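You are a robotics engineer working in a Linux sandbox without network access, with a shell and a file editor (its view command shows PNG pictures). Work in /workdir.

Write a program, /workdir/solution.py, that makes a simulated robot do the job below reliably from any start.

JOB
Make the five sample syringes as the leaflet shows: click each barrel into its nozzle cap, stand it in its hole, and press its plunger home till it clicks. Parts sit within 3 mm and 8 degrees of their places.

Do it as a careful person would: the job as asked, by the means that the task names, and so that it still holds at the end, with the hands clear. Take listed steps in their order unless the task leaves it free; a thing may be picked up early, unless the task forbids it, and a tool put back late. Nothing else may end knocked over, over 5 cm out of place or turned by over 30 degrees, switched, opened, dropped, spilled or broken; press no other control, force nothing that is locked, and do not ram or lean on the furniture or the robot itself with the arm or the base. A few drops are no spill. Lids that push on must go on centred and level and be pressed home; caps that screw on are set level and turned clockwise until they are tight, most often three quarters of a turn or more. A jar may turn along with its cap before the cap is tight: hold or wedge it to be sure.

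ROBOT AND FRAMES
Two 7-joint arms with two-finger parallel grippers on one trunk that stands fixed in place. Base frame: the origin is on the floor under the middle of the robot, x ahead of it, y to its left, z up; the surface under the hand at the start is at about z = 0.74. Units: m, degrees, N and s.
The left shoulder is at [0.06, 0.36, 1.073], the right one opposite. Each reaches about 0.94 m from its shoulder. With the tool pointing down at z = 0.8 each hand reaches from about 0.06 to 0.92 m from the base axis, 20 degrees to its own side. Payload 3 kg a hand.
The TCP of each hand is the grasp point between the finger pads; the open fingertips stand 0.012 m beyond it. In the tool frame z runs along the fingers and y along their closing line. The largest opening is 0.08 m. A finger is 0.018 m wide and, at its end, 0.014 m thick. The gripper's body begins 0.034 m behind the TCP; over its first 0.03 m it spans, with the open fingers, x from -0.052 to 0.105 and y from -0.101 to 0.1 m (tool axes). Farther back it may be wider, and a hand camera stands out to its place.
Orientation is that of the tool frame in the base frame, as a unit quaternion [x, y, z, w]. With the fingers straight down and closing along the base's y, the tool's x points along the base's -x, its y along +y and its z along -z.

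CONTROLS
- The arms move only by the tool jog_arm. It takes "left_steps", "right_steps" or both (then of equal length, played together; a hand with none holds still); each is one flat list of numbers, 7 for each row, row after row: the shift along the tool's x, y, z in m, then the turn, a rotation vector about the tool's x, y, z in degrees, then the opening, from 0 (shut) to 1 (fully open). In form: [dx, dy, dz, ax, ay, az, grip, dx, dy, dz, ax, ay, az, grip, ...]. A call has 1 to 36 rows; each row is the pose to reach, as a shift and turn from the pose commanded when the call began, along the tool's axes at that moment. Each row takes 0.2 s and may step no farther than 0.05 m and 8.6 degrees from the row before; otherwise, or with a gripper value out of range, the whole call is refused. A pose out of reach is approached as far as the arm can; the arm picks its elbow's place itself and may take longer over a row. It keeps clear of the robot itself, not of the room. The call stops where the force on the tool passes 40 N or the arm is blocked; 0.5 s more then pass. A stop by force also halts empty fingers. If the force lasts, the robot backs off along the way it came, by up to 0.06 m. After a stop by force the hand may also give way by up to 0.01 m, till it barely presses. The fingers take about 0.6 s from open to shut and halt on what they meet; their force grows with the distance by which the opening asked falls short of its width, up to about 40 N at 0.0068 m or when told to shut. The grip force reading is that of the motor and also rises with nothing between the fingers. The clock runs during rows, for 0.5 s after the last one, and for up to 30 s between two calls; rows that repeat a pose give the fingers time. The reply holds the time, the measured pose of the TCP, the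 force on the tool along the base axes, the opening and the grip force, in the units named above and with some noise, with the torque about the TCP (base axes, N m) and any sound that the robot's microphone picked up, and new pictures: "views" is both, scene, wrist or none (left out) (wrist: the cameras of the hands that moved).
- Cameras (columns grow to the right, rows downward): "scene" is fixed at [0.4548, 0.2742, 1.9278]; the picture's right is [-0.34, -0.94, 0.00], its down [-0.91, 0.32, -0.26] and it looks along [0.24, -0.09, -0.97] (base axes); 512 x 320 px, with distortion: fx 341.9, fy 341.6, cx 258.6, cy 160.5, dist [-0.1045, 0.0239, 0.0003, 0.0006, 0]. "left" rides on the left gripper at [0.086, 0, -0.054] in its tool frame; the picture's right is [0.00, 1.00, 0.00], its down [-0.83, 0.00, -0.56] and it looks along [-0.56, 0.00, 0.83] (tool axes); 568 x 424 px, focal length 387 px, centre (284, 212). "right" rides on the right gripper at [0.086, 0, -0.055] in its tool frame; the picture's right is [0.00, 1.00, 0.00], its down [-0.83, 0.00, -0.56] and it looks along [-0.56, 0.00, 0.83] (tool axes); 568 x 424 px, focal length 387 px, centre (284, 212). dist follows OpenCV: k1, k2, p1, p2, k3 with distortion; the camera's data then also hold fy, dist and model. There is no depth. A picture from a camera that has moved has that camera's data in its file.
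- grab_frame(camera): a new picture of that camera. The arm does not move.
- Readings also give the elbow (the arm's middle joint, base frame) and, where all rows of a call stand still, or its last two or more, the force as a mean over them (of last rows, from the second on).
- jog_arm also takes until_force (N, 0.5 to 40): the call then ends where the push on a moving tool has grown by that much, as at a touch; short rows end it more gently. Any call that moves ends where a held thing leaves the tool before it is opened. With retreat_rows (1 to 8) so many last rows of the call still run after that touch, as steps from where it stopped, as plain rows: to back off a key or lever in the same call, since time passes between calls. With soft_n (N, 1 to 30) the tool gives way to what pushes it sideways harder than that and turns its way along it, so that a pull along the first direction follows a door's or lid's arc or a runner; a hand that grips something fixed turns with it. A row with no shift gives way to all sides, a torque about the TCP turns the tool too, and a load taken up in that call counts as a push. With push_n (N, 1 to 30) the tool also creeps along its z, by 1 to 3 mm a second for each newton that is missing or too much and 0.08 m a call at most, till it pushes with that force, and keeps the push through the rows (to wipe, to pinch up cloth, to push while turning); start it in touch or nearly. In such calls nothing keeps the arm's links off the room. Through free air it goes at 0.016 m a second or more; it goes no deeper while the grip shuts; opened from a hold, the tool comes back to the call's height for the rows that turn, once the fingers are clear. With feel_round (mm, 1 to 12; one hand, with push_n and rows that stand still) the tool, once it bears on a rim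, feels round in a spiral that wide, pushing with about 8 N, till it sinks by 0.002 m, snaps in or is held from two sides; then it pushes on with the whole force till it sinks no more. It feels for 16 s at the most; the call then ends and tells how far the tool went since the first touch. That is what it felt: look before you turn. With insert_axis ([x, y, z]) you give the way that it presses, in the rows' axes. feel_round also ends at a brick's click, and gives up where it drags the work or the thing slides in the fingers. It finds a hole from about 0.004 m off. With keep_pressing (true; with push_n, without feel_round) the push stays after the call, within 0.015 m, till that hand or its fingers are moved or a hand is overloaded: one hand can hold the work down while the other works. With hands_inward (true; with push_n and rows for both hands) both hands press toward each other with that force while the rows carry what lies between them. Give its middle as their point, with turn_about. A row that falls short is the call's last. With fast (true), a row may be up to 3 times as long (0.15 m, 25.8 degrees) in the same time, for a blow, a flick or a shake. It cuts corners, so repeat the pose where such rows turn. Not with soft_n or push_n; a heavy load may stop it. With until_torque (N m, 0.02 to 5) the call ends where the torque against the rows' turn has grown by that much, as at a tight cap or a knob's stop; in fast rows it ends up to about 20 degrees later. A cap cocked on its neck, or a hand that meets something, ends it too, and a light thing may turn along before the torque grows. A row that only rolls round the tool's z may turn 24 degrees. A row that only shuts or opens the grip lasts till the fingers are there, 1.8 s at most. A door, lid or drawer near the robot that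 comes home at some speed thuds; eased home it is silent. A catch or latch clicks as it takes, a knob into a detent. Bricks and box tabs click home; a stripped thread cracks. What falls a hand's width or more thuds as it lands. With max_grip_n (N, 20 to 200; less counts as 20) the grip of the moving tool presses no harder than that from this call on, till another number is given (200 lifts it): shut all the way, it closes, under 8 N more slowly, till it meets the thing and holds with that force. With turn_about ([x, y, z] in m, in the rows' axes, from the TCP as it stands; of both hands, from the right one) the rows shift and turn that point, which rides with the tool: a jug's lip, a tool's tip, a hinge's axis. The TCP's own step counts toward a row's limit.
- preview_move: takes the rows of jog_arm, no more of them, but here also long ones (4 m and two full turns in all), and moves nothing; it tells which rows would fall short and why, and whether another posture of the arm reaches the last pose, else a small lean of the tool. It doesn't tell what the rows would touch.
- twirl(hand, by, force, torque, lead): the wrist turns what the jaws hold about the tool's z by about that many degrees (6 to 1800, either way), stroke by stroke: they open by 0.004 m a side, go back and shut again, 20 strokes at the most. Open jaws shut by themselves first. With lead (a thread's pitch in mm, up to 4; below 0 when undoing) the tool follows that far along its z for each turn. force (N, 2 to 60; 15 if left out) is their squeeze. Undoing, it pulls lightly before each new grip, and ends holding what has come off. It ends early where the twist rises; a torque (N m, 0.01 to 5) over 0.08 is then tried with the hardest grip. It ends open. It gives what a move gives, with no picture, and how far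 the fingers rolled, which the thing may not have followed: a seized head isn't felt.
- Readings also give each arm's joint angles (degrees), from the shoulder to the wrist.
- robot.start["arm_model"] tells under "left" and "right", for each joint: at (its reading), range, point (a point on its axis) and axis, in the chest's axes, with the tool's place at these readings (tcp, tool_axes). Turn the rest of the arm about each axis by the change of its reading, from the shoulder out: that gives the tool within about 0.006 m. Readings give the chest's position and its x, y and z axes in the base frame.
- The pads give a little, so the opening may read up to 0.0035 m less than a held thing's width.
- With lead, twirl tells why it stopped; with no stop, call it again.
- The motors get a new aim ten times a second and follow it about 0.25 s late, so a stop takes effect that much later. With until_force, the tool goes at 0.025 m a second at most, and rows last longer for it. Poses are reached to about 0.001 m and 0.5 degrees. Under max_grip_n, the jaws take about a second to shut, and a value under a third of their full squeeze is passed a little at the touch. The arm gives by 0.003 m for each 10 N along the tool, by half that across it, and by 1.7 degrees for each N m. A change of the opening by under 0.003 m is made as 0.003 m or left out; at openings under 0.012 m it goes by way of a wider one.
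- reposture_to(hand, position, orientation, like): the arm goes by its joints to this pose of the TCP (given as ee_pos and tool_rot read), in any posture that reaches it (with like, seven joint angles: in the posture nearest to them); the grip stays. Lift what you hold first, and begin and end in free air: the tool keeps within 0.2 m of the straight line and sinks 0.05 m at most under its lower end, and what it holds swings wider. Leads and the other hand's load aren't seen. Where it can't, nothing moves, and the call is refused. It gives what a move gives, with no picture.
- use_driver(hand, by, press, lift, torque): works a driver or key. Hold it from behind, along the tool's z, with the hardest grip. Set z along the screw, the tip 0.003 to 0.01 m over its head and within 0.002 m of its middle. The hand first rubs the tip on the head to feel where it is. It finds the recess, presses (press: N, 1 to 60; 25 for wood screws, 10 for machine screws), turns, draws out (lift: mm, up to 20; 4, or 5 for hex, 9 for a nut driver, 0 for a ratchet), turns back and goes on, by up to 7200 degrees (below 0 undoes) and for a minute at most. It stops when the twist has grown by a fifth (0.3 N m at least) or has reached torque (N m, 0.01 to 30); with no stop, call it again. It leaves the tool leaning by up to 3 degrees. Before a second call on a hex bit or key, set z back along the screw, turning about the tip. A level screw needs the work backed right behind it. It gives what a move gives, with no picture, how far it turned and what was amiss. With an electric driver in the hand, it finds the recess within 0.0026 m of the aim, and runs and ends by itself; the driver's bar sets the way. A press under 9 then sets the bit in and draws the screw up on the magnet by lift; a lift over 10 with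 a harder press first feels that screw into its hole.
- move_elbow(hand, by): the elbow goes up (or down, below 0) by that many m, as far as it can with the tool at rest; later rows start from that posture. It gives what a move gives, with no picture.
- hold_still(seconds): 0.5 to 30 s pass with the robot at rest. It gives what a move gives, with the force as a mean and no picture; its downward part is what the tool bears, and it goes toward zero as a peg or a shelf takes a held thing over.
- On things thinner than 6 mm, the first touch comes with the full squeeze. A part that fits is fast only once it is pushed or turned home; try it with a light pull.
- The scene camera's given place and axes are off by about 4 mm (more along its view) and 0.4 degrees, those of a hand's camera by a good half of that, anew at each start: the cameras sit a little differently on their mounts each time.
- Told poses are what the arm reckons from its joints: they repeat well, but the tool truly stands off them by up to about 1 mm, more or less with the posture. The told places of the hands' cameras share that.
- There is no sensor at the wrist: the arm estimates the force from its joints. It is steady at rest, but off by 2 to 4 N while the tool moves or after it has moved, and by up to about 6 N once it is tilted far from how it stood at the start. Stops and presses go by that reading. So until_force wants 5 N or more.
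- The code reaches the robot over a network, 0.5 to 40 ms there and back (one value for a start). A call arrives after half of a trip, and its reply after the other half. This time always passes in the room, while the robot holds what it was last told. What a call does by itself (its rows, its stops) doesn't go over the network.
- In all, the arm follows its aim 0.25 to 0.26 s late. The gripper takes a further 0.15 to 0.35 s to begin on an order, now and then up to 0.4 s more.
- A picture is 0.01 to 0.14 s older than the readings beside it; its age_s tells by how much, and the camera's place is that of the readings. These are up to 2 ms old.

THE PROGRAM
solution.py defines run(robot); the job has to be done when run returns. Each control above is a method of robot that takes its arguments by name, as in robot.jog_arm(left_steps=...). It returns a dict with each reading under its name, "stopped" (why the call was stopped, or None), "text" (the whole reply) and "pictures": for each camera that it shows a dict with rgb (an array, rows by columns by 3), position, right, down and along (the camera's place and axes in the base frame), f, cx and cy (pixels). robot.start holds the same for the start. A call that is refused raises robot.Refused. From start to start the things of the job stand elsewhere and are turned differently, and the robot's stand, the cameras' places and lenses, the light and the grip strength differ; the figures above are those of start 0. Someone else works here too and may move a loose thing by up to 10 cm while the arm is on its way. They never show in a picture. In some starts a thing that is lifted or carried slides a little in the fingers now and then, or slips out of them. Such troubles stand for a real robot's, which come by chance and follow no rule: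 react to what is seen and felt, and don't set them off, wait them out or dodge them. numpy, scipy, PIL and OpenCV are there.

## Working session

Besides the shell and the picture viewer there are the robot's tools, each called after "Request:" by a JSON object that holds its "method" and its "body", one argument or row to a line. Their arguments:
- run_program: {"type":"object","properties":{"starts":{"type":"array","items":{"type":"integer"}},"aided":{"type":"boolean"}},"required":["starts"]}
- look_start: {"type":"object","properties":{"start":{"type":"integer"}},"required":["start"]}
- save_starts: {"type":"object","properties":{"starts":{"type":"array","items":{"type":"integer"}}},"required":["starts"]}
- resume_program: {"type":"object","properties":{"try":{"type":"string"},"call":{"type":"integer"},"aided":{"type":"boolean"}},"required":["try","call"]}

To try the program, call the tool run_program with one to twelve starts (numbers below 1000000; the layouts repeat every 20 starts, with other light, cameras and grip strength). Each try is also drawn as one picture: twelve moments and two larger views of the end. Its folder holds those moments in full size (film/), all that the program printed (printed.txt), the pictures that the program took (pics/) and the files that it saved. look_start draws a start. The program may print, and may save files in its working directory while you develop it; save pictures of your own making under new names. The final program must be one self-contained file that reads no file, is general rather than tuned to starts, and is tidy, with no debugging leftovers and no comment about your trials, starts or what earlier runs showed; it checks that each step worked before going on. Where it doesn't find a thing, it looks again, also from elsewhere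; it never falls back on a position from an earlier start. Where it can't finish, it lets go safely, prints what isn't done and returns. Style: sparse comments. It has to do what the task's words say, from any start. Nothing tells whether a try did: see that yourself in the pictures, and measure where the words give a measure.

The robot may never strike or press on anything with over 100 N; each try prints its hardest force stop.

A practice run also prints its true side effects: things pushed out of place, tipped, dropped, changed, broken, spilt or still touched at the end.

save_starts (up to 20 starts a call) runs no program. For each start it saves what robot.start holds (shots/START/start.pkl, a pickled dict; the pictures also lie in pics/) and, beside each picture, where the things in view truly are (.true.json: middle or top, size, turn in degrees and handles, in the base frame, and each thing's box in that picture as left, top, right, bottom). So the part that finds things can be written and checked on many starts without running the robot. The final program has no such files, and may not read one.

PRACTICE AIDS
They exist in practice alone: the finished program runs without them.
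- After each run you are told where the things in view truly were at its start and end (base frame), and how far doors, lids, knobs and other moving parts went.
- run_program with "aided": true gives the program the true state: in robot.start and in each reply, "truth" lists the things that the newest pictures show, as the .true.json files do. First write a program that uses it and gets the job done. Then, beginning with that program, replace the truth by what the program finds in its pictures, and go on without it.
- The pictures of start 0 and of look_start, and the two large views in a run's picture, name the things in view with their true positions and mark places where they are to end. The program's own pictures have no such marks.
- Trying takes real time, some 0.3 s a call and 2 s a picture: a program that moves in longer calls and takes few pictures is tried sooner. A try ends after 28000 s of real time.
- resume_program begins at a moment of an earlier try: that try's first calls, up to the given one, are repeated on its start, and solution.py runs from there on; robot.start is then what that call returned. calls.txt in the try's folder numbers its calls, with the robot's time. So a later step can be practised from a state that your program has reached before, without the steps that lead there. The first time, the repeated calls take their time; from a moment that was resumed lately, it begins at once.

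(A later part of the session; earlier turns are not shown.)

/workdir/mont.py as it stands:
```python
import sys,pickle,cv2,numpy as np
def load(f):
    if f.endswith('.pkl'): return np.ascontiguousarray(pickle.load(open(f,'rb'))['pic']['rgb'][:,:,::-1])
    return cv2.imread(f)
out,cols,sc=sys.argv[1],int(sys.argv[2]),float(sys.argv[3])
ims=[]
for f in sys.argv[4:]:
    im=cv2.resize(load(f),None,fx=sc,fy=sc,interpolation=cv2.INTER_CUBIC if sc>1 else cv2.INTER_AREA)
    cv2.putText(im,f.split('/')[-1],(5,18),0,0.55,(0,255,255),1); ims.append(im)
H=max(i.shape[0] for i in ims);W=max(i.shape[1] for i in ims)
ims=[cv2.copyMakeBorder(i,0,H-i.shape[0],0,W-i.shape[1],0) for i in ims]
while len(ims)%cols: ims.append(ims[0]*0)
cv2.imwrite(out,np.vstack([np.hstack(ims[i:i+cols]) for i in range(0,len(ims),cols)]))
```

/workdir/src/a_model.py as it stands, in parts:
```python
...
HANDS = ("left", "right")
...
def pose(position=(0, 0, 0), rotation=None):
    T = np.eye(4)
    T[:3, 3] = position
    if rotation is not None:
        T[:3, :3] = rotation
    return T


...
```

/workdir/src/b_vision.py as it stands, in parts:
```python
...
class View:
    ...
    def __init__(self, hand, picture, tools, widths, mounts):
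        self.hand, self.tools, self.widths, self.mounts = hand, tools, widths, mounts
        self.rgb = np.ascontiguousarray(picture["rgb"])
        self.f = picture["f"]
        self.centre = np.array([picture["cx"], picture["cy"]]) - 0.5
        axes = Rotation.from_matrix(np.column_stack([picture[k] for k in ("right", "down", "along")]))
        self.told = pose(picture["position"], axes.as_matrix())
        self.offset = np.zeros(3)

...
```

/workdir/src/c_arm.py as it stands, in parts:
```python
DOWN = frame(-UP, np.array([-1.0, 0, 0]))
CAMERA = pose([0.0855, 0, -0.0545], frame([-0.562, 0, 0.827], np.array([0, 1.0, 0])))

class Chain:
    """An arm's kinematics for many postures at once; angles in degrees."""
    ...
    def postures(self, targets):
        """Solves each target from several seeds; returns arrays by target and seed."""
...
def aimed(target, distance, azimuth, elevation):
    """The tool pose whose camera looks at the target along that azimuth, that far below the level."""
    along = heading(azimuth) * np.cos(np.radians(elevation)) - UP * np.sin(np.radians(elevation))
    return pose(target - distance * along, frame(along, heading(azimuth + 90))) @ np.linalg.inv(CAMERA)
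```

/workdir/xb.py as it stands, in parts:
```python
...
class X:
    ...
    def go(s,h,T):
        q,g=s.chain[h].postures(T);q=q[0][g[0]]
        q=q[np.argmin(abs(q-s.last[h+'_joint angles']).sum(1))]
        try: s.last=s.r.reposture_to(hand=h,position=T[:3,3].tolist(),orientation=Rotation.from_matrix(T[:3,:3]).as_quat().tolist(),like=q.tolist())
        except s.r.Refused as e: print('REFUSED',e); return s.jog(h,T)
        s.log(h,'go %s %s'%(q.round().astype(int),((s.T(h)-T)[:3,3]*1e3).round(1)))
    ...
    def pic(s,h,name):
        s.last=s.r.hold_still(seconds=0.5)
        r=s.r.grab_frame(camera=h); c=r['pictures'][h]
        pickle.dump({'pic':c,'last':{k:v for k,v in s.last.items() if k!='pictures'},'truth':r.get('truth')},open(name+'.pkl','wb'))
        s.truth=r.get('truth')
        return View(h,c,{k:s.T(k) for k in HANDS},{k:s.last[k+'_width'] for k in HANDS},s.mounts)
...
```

```bash
cd /workdir; cat > t1.py <<'E'
from dev import *
st=pickle.load(open('shots/0/start.pkl','rb'))
C={h:Chain(st['arm_model'][h],pose(st['chest position'])) for h in HANDS}
for h in HANDS: print(C[h].range.T, C[h].points, C[h].tool[:3,3])
for y in (.6,.4,.2,.05,-.05,-.2,-.4,-.55):
    h='left' if y>0 else 'right'
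    for x,az,el in((.67,0,80),(.82,180,88),(.82,200,88),(.82,160,88)):
        T=aimed(np.array([x,y,.74]),.4,az,el); q,g=C[h].postures(T); print(y,x,az,T[:3,3],q[0][g[0]][:1].round())
for s in range(20):
    st=pickle.load(open(f'shots/{s}/start.pkl','rb')); print(s,st['left_ee_pos'],st['right_ee_pos'])
E
python t1.py; python mont.py view/m.png 5 0.75 shots/{0,1,2,3,4,5,6,7,8,9,10,11,12,13,14,15,16,17,18,19}/pics/000_scene.png
```

```text
[[-164.  -99. -164.    6. -164.  -33. -209.]
 [ 164.   99.  164.  174.  164.  179.  119.]] [[0.06   0.3602 1.073 ]
 [0.06   0.3602 1.073 ]
 [0.0544 0.3604 1.389 ]
 [0.1368 0.3562 1.3904]
 [0.4979 0.3378 1.2369]
 [0.4979 0.3378 1.2369]
 [0.5858 0.3333 1.13  ]] [0.5859 0.3333 1.03  ]
[[-164.  -99. -164.    6. -164.  -33. -209.]
 [ 164.   99.  164.  174.  164.  179.  119.]] [[ 0.06   -0.3598  1.073 ]
 [ 0.06   -0.3598  1.073 ]
 [ 0.101  -0.3475  1.3861]
 [ 0.1766 -0.3164  1.375 ]
 [ 0.5258 -0.1721  1.2676]
 [ 0.5258 -0.1721  1.2676]
 [ 0.607  -0.1382  1.1606]] [ 0.607  -0.1381  1.0606]
0.6 0.67 0 [0.6562 0.6    1.0492] [[-17.  35.  -4.  69.  -6.  99. -20.]]
0.6 0.82 180 [0.7906 0.6    1.0481] [[ -42.   30.   27.   94.   -4.   28. -199.]]
0.6 0.82 200 [0.7924 0.59   1.0481] [[ -17.   27.   -1.   96.   -3.   25. -175.]]
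0.6 0.82 160 [0.7924 0.61   1.0481] [[ -9.  32. -17.  85.  43.  46. 113.]]
0.4 0.67 0 [0.6562 0.4    1.0492] [[-1. 26. -3. 83. -0. 95. -4.]]
0.4 0.82 180 [0.7906 0.4    1.0481] [[  -5.   21.    2.  106.    3.   21. -186.]]
0.4 0.82 200 [0.7924 0.39   1.0481] [[  -1.   21.   -1.  103.  -21.   26. -145.]]
0.4 0.82 160 [0.7924 0.41   1.0481] [[ -43.   28.   42.  103.   -7.   27. -203.]]
0.2 0.67 0 [0.6562 0.2    1.0492] [[15. 30. -3. 78.  6. 97. 12.]]
0.2 0.82 180 [0.7906 0.2    1.0481] [[  12.   24.    0.  101.  -16.   25. -155.]]
0.2 0.82 200 [0.7924 0.19   1.0481] [[  16.   26.   -1.   94.  -30.   36. -124.]]
0.2 0.82 160 [0.7924 0.21   1.0481] [[   1.   24.   12.  101.    1.   23. -191.]]
0.05 0.67 0 [0.6562 0.05   1.0492] [[ 25.  43.  -2.  56.  11. 103.  24.]]
0.05 0.82 180 [0.7906 0.05   1.0481] [[  24.   33.    0.   85.  -23.   34. -140.]]
0.05 0.82 200 [0.7924 0.04   1.0481] [[  28.   37.   -0.   76.  -31.   49. -116.]]
0.05 0.82 160 [0.7924 0.06   1.0481] [[  20.   31.    2.   89.   -5.   27. -174.]]
-0.05 0.67 0 [ 0.6562 -0.05    1.0492] [[ 25.  43.  -2.  57.  11. 103.  24.]]
-0.05 0.82 180 [ 0.7906 -0.05    1.0481] [[  24.   33.    0.   85.  -23.   34. -140.]]
-0.05 0.82 200 [ 0.7924 -0.06    1.0481] [[  20.   31.    2.   89.   -5.   27. -174.]]
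-0.05 0.82 160 [ 0.7924 -0.04    1.0481] [[  28.   37.   -0.   76.  -31.   49. -116.]]
-0.2 0.67 0 [ 0.6562 -0.2     1.0492] [[15. 30. -3. 78.  6. 97. 12.]]
-0.2 0.82 180 [ 0.7906 -0.2     1.0481] [[  12.   24.    0.  101.  -16.   25. -155.]]
-0.2 0.82 200 [ 0.7924 -0.21    1.0481] [[   1.   24.   12.  101.    1.   23. -191.]]
-0.2 0.82 160 [ 0.7924 -0.19    1.0481] [[  16.   26.   -1.   95.  -30.   36. -124.]]
-0.4 0.67 0 [ 0.6562 -0.4     1.0492] [[-1. 26. -3. 83. -0. 95. -4.]]
-0.4 0.82 180 [ 0.7906 -0.4     1.0481] [[  -5.   21.    2.  106.    3.   21. -186.]]
-0.4 0.82 200 [ 0.7924 -0.41    1.0481] [[ -43.   28.   42.  103.   -8.   27. -203.]]
-0.4 0.82 160 [ 0.7924 -0.39    1.0481] [[  -1.   21.   -1.  103.  -21.   26. -145.]]
-0.55 0.67 0 [ 0.6562 -0.55    1.0492] [[-13.  31.  -4.  75.  -5.  97. -16.]]
-0.55 0.82 180 [ 0.7906 -0.55    1.0481] [[ -35.   27.   22.   99.   -1.   25. -197.]]
-0.55 0.82 200 [ 0.7924 -0.56    1.0481] []
-0.55 0.82 160 [ 0.7924 -0.54    1.0481] [[ -13.   25.   -1.  100.   -7.   24. -168.]]
0 [0.5857, 0.333, 1.0301] [0.607, -0.1382, 1.0607]
1 [0.5101, 0.3658, 1.1142] [0.6849, -0.1254, 1.0931]
2 [0.6601, 0.1319, 1.0901] [0.5742, -0.3781, 1.1093]
3 [0.5619, 0.3075, 1.0668] [0.5354, -0.1688, 1.0207]
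4 [0.4851, 0.2507, 1.0076] [0.4732, -0.2226, 1.0529]
5 [0.4943, 0.2229, 1.0647] [0.5383, -0.128, 1.0839]
6 [0.5625, 0.1618, 1.0758] [0.4485, -0.2932, 1.0131]
7 [0.5926, 0.2105, 1.0253] [0.4961, -0.3031, 1.0245]
8 [0.6001, 0.2898, 1.1087] [0.5309, -0.1921, 1.023]
9 [0.577, 0.1656, 1.0855] [0.5228, -0.2898, 1.0816]
10 [0.6174, 0.2751, 1.0953] [0.5655, -0.1495, 1.0889]
11 [0.5065, 0.1996, 1.112] [0.5994, -0.226, 1.0878]
12 [0.5752, 0.3135, 1.0857] [0.5696, -0.1278, 1.0308]
13 [0.4878, 0.3242, 1.028] [0.5785, -0.175, 1.0647]
14 [0.5398, 0.3612, 1.0282] [0.584, -0.151, 1.0715]
15 [0.5764, 0.1897, 1.0577] [0.5531, -0.2917, 1.0951]
16 [0.4726, 0.2448, 1.0497] [0.6259, -0.2081, 1.043]
17 [0.5115, 0.1707, 1.0744] [0.4628, -0.299, 1.0673]
18 [0.3025, 0.7028, 1.018] [0.682, -0.1399, 1.0448]
19 [0.5384, 0.2761, 1.1026] [0.5071, -0.1932, 1.0336]
```

```bash
cd /workdir; python - <<'E'
import re
s=open('src/b_vision.py').read()
s=s.replace('''        axes = Rotation.from_matrix(np.column_stack([picture[k] for k in ("right", "down", "along")]))
        self.told = pose(picture["position"], axes.as_matrix())
''','''        self.told = tools[hand] @ CAMERA
''')
open('src/b_vision.py','w').write(s)
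s=open('src/c_arm.py').read()
s=s.replace("pose([0.0855, 0, -0.0545]","pose([0.0856, 0, -0.0546]")
open('src/c_arm.py','w').write(s)
E
cat > e4.py <<'E'
def run(robot):
    x=X(robot); x.log=lambda *a:None
    x.go('right',pose([.45,-.55,1.1],DOWN)); n=0
    for h,ys in(('left',(.06,.24,.42,.6)),('right',(-.1,-.26,-.42,-.56))):
        for X_,az,el,Y in((.67,0,80,ys[::-1]),(.82,205,88,ys)):
            for y in Y:
                try: x.go(h,aimed(np.array([X_,y,.74]),.4,az,el))
                except Exception as e: print('fail',h,X_,y,e); continue
                x.pic(h,'s%02d'%n); n+=1
        x.go(h,pose([.45,.55 if h=='left' else -.55,1.1],DOWN))
    pickle.dump({k:v for k,v in robot.start.items() if k!='pictures'},open('start.pkl','wb'))
E
cat src/*.py xb.py e4.py > solution.py
```

```text
(no output)
```

Request:
{"method": "run_program", "body": {
  "starts": [0,1,2,3],
  "aided": true
}}

```text
start 0: the program ran to its end; ended at 69 s after 51 calls; force stops 0; side effects: none; picture: runs/007_start0/film.png
truly, at the start (base frame, m): nozzle cap middle [0.841, 0.318, 0.753], turned -96.0 degrees; nozzle cap middle [0.879, 0.041, 0.753], turned 27.0 degrees; nozzle cap middle [0.592, 0.132, 0.753], turned 88.0 degrees; nozzle cap middle [0.668, 0.371, 0.753], turned 27.0 degrees; nozzle cap middle [0.71, -0.102, 0.753], turned -105.0 degrees; five millilitre barrel middle [0.716, 0.069, 0.749], turned -3.0 degrees; plunger middle [0.715, -0.141, 0.779], turned -133.0 degrees; ten millilitre barrel middle [0.653, 0.678, 0.751], turned 54.0 degrees; plunger middle [0.812, -0.274, 0.8], turned -108.0 degrees; twenty millilitre barrel middle [0.865, 0.469, 0.753], turned -158.0 degrees; plunger middle [0.606, -0.224, 0.795], turned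 99.0 degrees; thirty millilitre barrel middle [0.62, 0.473, 0.755], turned -124.0 degrees; plunger middle [0.793, -0.363, 0.799], turned -126.0 degrees; sixty millilitre barrel middle [0.672, 0.616, 0.757], turned -114.0 degrees; plunger middle [0.724, -0.016, 0.808], turned 155.0 degrees; barrel holder middle [0.73, 0.435, 0.758], turned -90.0 degrees
truly, at the end (base frame, m): nozzle cap middle [0.841, 0.318, 0.753], turned -96.0 degrees; nozzle cap middle [0.668, 0.371, 0.753], turned 27.0 degrees; nozzle cap middle [0.71, -0.102, 0.753], turned -105.0 degrees; five millilitre barrel middle [0.716, 0.069, 0.749], turned -3.0 degrees; plunger middle [0.715, -0.141, 0.779], turned -133.0 degrees; ten millilitre barrel middle [0.653, 0.678, 0.751], turned 54.0 degrees; plunger middle [0.812, -0.274, 0.8], turned -108.0 degrees; twenty millilitre barrel middle [0.865, 0.469, 0.753], turned -158.0 degrees; plunger middle [0.606, -0.224, 0.795], turned 99.0 degrees; thirty millilitre barrel middle [0.62, 0.473, 0.755], turned -124.0 degrees; plunger middle [0.793, -0.363, 0.799], turned -126.0 degrees; sixty millilitre barrel middle [0.672, 0.616, 0.757], turned -114.0 degrees; plunger middle [0.724, -0.016, 0.808], turned 155.0 degrees

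start 1: the program ran to its end; ended at 68 s after 51 calls; force stops 0; side effects: none; picture: runs/007_start1/film.png
truly, at the start (base frame, m): nozzle cap middle [0.631, 0.442, 0.753], turned 113.0 degrees; nozzle cap middle [0.596, 0.048, 0.753], turned -117.0 degrees; nozzle cap middle [0.601, 0.335, 0.753], turned 153.0 degrees; nozzle cap middle [0.853, 0.406, 0.753], turned 73.0 degrees; nozzle cap middle [0.672, -0.073, 0.753], turned -137.0 degrees; five millilitre barrel middle [0.772, 0.643, 0.749], turned 2.0 degrees; plunger middle [0.744, 0.047, 0.779], turned 0.0 degrees; ten millilitre barrel middle [0.602, 0.386, 0.751], turned -81.0 degrees; plunger middle [0.763, -0.321, 0.8], turned -98.0 degrees; twenty millilitre barrel middle [0.609, 0.279, 0.753], turned -86.0 degrees; plunger middle [0.67, -0.32, 0.795], turned 26.0 degrees; thirty millilitre barrel middle [0.651, 0.636, 0.755], turned 58.0 degrees; plunger middle [0.646, -0.204, 0.799], turned 106.0 degrees; sixty millilitre barrel middle [0.783, 0.289, 0.757], turned 116.0 degrees; plunger middle [0.759, -0.427, 0.808], turned -158.0 degrees; plunger holder middle [0.779, -0.214, 0.757], turned -98.0 degrees
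truly, at the end (base frame, m): nozzle cap middle [0.631, 0.442, 0.753], turned 113.0 degrees; nozzle cap middle [0.601, 0.335, 0.753], turned 153.0 degrees; nozzle cap middle [0.853, 0.406, 0.753], turned 73.0 degrees; nozzle cap middle [0.672, -0.073, 0.753], turned -137.0 degrees; five millilitre barrel middle [0.772, 0.643, 0.749], turned 2.0 degrees; plunger middle [0.744, 0.047, 0.779], turned 0.0 degrees; ten millilitre barrel middle [0.602, 0.386, 0.751], turned -81.0 degrees; plunger middle [0.763, -0.321, 0.8], turned -98.0 degrees; twenty millilitre barrel middle [0.609, 0.279, 0.753], turned -86.0 degrees; plunger middle [0.67, -0.32, 0.795], turned 26.0 degrees; thirty millilitre barrel middle [0.651, 0.636, 0.755], turned 58.0 degrees; plunger middle [0.646, -0.204, 0.799], turned 106.0 degrees; sixty millilitre barrel middle [0.783, 0.289, 0.757], turned 116.0 degrees; plunger middle [0.759, -0.427, 0.808], turned -158.0 degrees

start 2: the program ran to its end; ended at 68 s after 51 calls; force stops 0; side effects: none; picture: runs/007_start2/film.png
truly, at the start (base frame, m): nozzle cap middle [0.589, -0.114, 0.753], turned -22.0 degrees; nozzle cap middle [0.607, -0.151, 0.753], turned -84.0 degrees; nozzle cap middle [0.851, 0.012, 0.753], turned 44.0 degrees; nozzle cap middle [0.801, 0.124, 0.753], turned -119.0 degrees; nozzle cap middle [0.784, 0.003, 0.753], turned -163.0 degrees; five millilitre barrel middle [0.886, 0.472, 0.749], turned 118.0 degrees; plunger middle [0.654, -0.118, 0.779], turned -47.0 degrees; ten millilitre barrel middle [0.577, 0.264, 0.751], turned 7.0 degrees; plunger middle [0.752, -0.365, 0.8], turned -94.0 degrees; twenty millilitre barrel middle [0.673, 0.082, 0.753], turned 165.0 degrees; plunger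 middle [0.649, -0.241, 0.795], turned -56.0 degrees; thirty millilitre barrel middle [0.649, 0.15, 0.759], turned -166.0 degrees; plunger middle [0.642, -0.496, 0.799], turned 5.0 degrees; sixty millilitre barrel middle [0.807, 0.333, 0.757], turned 38.0 degrees; plunger middle [0.52, -0.155, 0.808], turned -74.0 degrees; cap holder middle [0.6, 0.05, 0.749], turned -90.0 degrees
truly, at the end (base frame, m): nozzle cap middle [0.589, -0.114, 0.753], turned -22.0 degrees; nozzle cap middle [0.607, -0.151, 0.753], turned -84.0 degrees; nozzle cap middle [0.851, 0.012, 0.753], turned 44.0 degrees; nozzle cap middle [0.801, 0.124, 0.753], turned -119.0 degrees; nozzle cap middle [0.784, 0.003, 0.753], turned -163.0 degrees; five millilitre barrel middle [0.886, 0.472, 0.749], turned 118.0 degrees; plunger middle [0.654, -0.118, 0.779], turned -47.0 degrees; ten millilitre barrel middle [0.577, 0.264, 0.751], turned 7.0 degrees; plunger middle [0.752, -0.365, 0.8], turned -94.0 degrees; twenty millilitre barrel middle [0.673, 0.082, 0.753], turned 165.0 degrees; plunger middle [0.649, -0.241, 0.795], turned -56.0 degrees; thirty millilitre barrel middle [0.649, 0.15, 0.759], turned -166.0 degrees; plunger middle [0.642, -0.496, 0.799], turned 5.0 degrees; sixty millilitre barrel middle [0.807, 0.333, 0.757], turned 38.0 degrees; barrel holder middle [0.68, 0.385, 0.758], turned -90.0 degrees

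start 3: the program ran to its end; ended at 69 s after 51 calls; force stops 0; side effects: none; picture: runs/007_start3/film.png
truly, at the start (base frame, m): nozzle cap middle [0.535, 0.314, 0.753], turned -88.0 degrees; nozzle cap middle [0.612, 0.254, 0.753], turned -173.0 degrees; nozzle cap middle [0.659, 0.009, 0.753], turned -18.0 degrees; nozzle cap middle [0.559, 0.315, 0.753], turned 18.0 degrees; nozzle cap middle [0.652, 0.212, 0.753], turned -60.0 degrees; five millilitre barrel middle [0.734, 0.298, 0.749], turned -88.0 degrees; plunger middle [0.767, -0.24, 0.779], turned -24.0 degrees; ten millilitre barrel middle [0.583, 0.447, 0.751], turned 37.0 degrees; plunger middle [0.68, -0.343, 0.8], turned -90.0 degrees; twenty millilitre barrel middle [0.602, 0.297, 0.753], turned -46.0 degrees; plunger middle [0.669, 0.092, 0.795], turned -18.0 degrees; thirty millilitre barrel middle [0.678, 0.633, 0.755], turned -56.0 degrees; plunger middle [0.6, -0.37, 0.799], turned -163.0 degrees; sixty millilitre barrel middle [0.803, 0.499, 0.757], turned -52.0 degrees; plunger middle [0.588, -0.152, 0.808], turned 163.0 degrees; plunger holder middle [0.68, -0.235, 0.757], turned -90.0 degrees
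truly, at the end (base frame, m): nozzle cap middle [0.659, 0.009, 0.753], turned -18.0 degrees; nozzle cap middle [0.559, 0.315, 0.753], turned 18.0 degrees; nozzle cap middle [0.652, 0.212, 0.753], turned -60.0 degrees; five millilitre barrel middle [0.734, 0.298, 0.749], turned -88.0 degrees; plunger middle [0.767, -0.24, 0.779], turned -24.0 degrees; ten millilitre barrel middle [0.583, 0.447, 0.751], turned 37.0 degrees; plunger middle [0.68, -0.343, 0.8], turned -90.0 degrees; twenty millilitre barrel middle [0.602, 0.297, 0.753], turned -46.0 degrees; plunger middle [0.669, 0.092, 0.795], turned -18.0 degrees; thirty millilitre barrel middle [0.678, 0.633, 0.755], turned -56.0 degrees; plunger middle [0.6, -0.37, 0.799], turned -163.0 degrees; sixty millilitre barrel middle [0.803, 0.499, 0.757], turned -52.0 degrees; plunger middle [0.588, -0.152, 0.808], turned 163.0 degrees; barrel holder middle [0.68, 0.435, 0.758], turned -90.0 degrees
```

```bash
cd /workdir; ls runs; du -sh runs/*; df -h . | tail -1
```

```text
002_start1
003_start0
004_start0
005_start0
006_start0
007_start0
007_start1
007_start2
007_start3
904K	runs/002_start1
14M	runs/003_start0
44M	runs/004_start0
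8.4M	runs/005_start0
24M	runs/006_start0
21M	runs/007_start0
21M	runs/007_start1
21M	runs/007_start2
21M	runs/007_start3
/dev/vda        252G  1.6G   80G   2% /
```

```bash
cd /workdir; python mont.py view/m.png 4 0.8 runs/007_start2/s??.pkl
```

```text
(no output)
```

View /workdir/view/m.png

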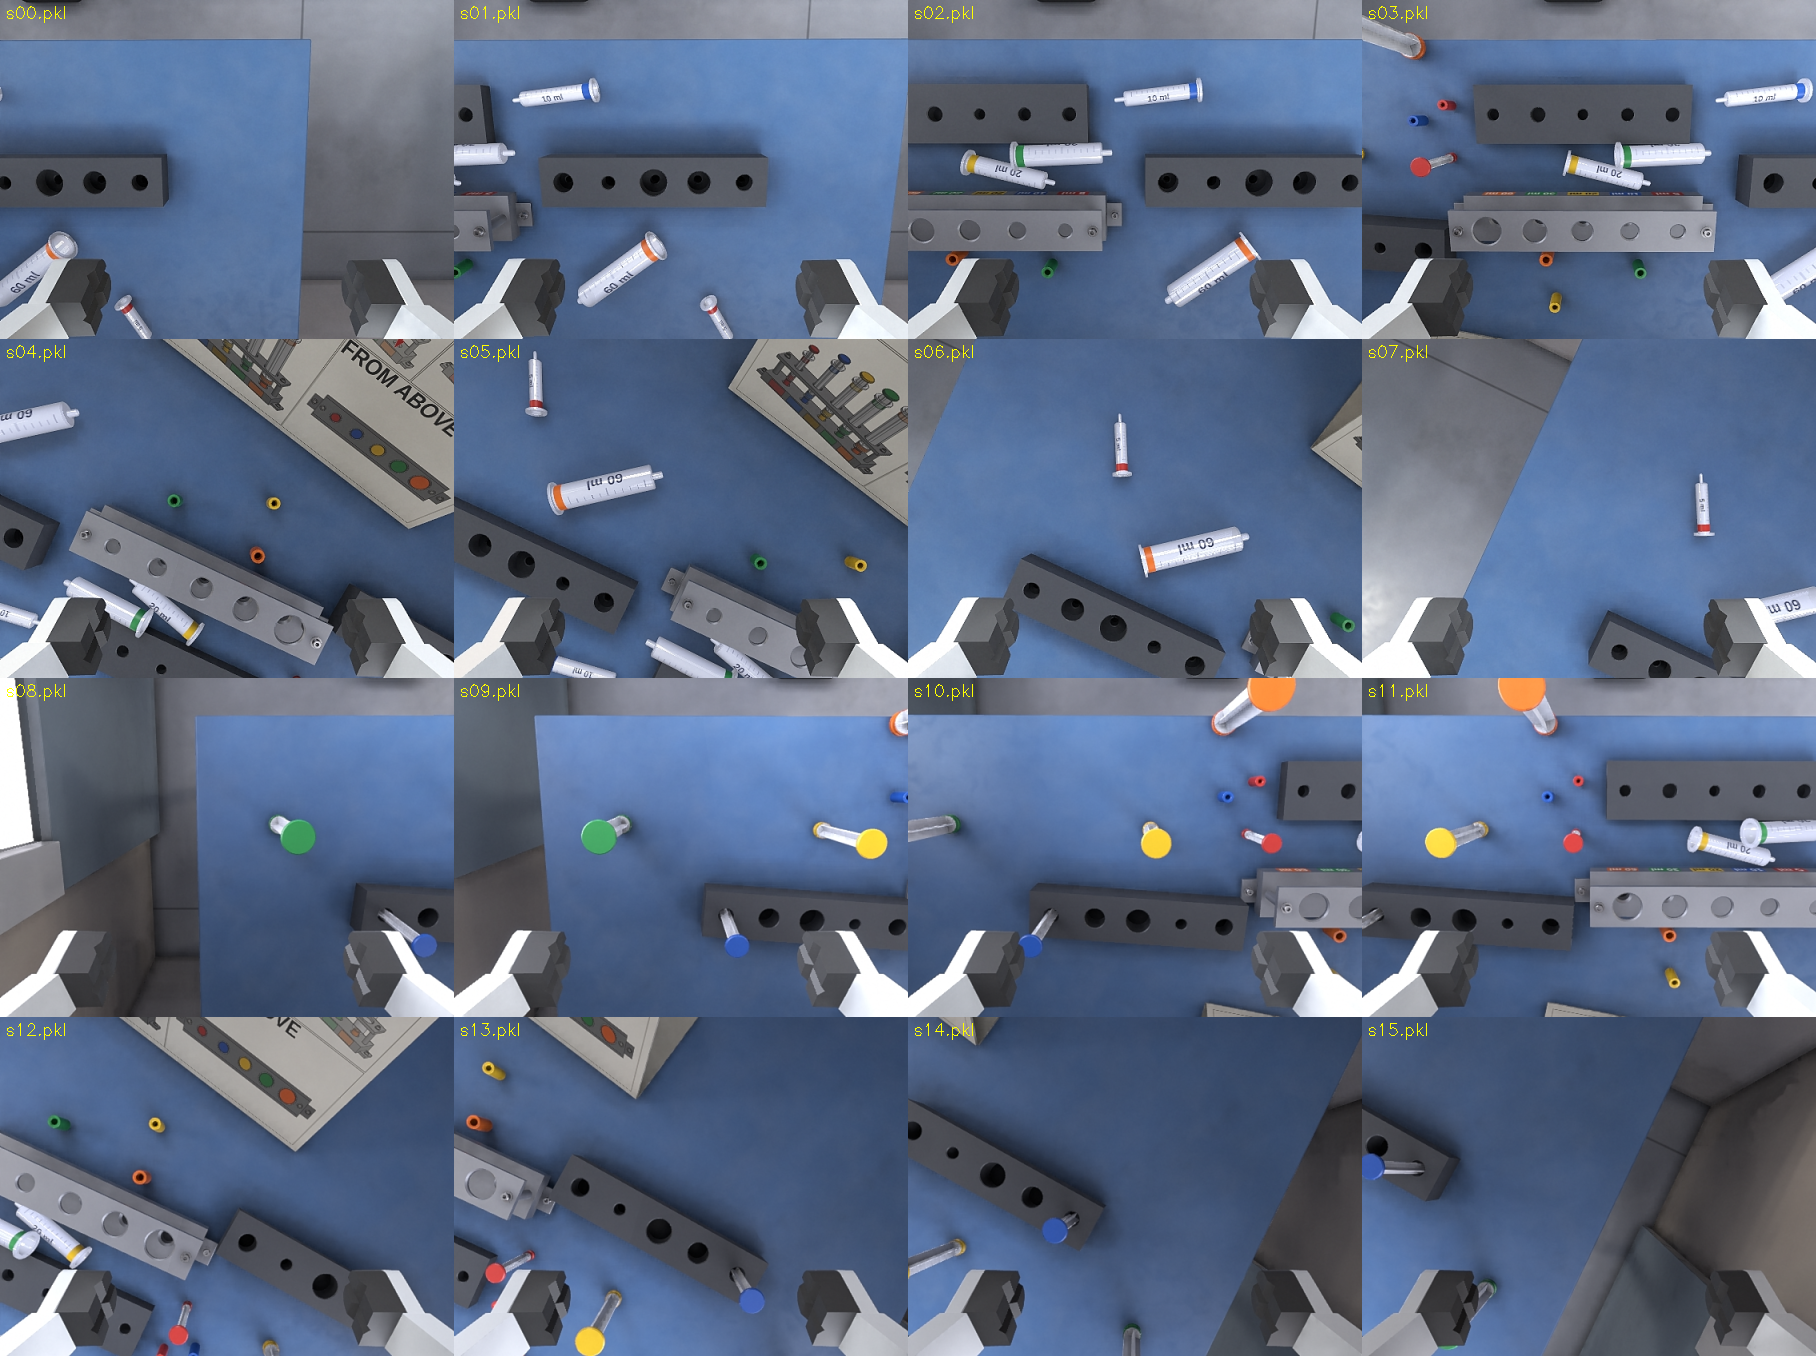

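```bash
cd /workdir; sed -i 's/(.67,0,80/(.63,0,80/; s/(.82,205,88/(.81,205,88/' e4.py; cat src/*.py xb.py e4.py > solution.py
```

```text
(no output)
```

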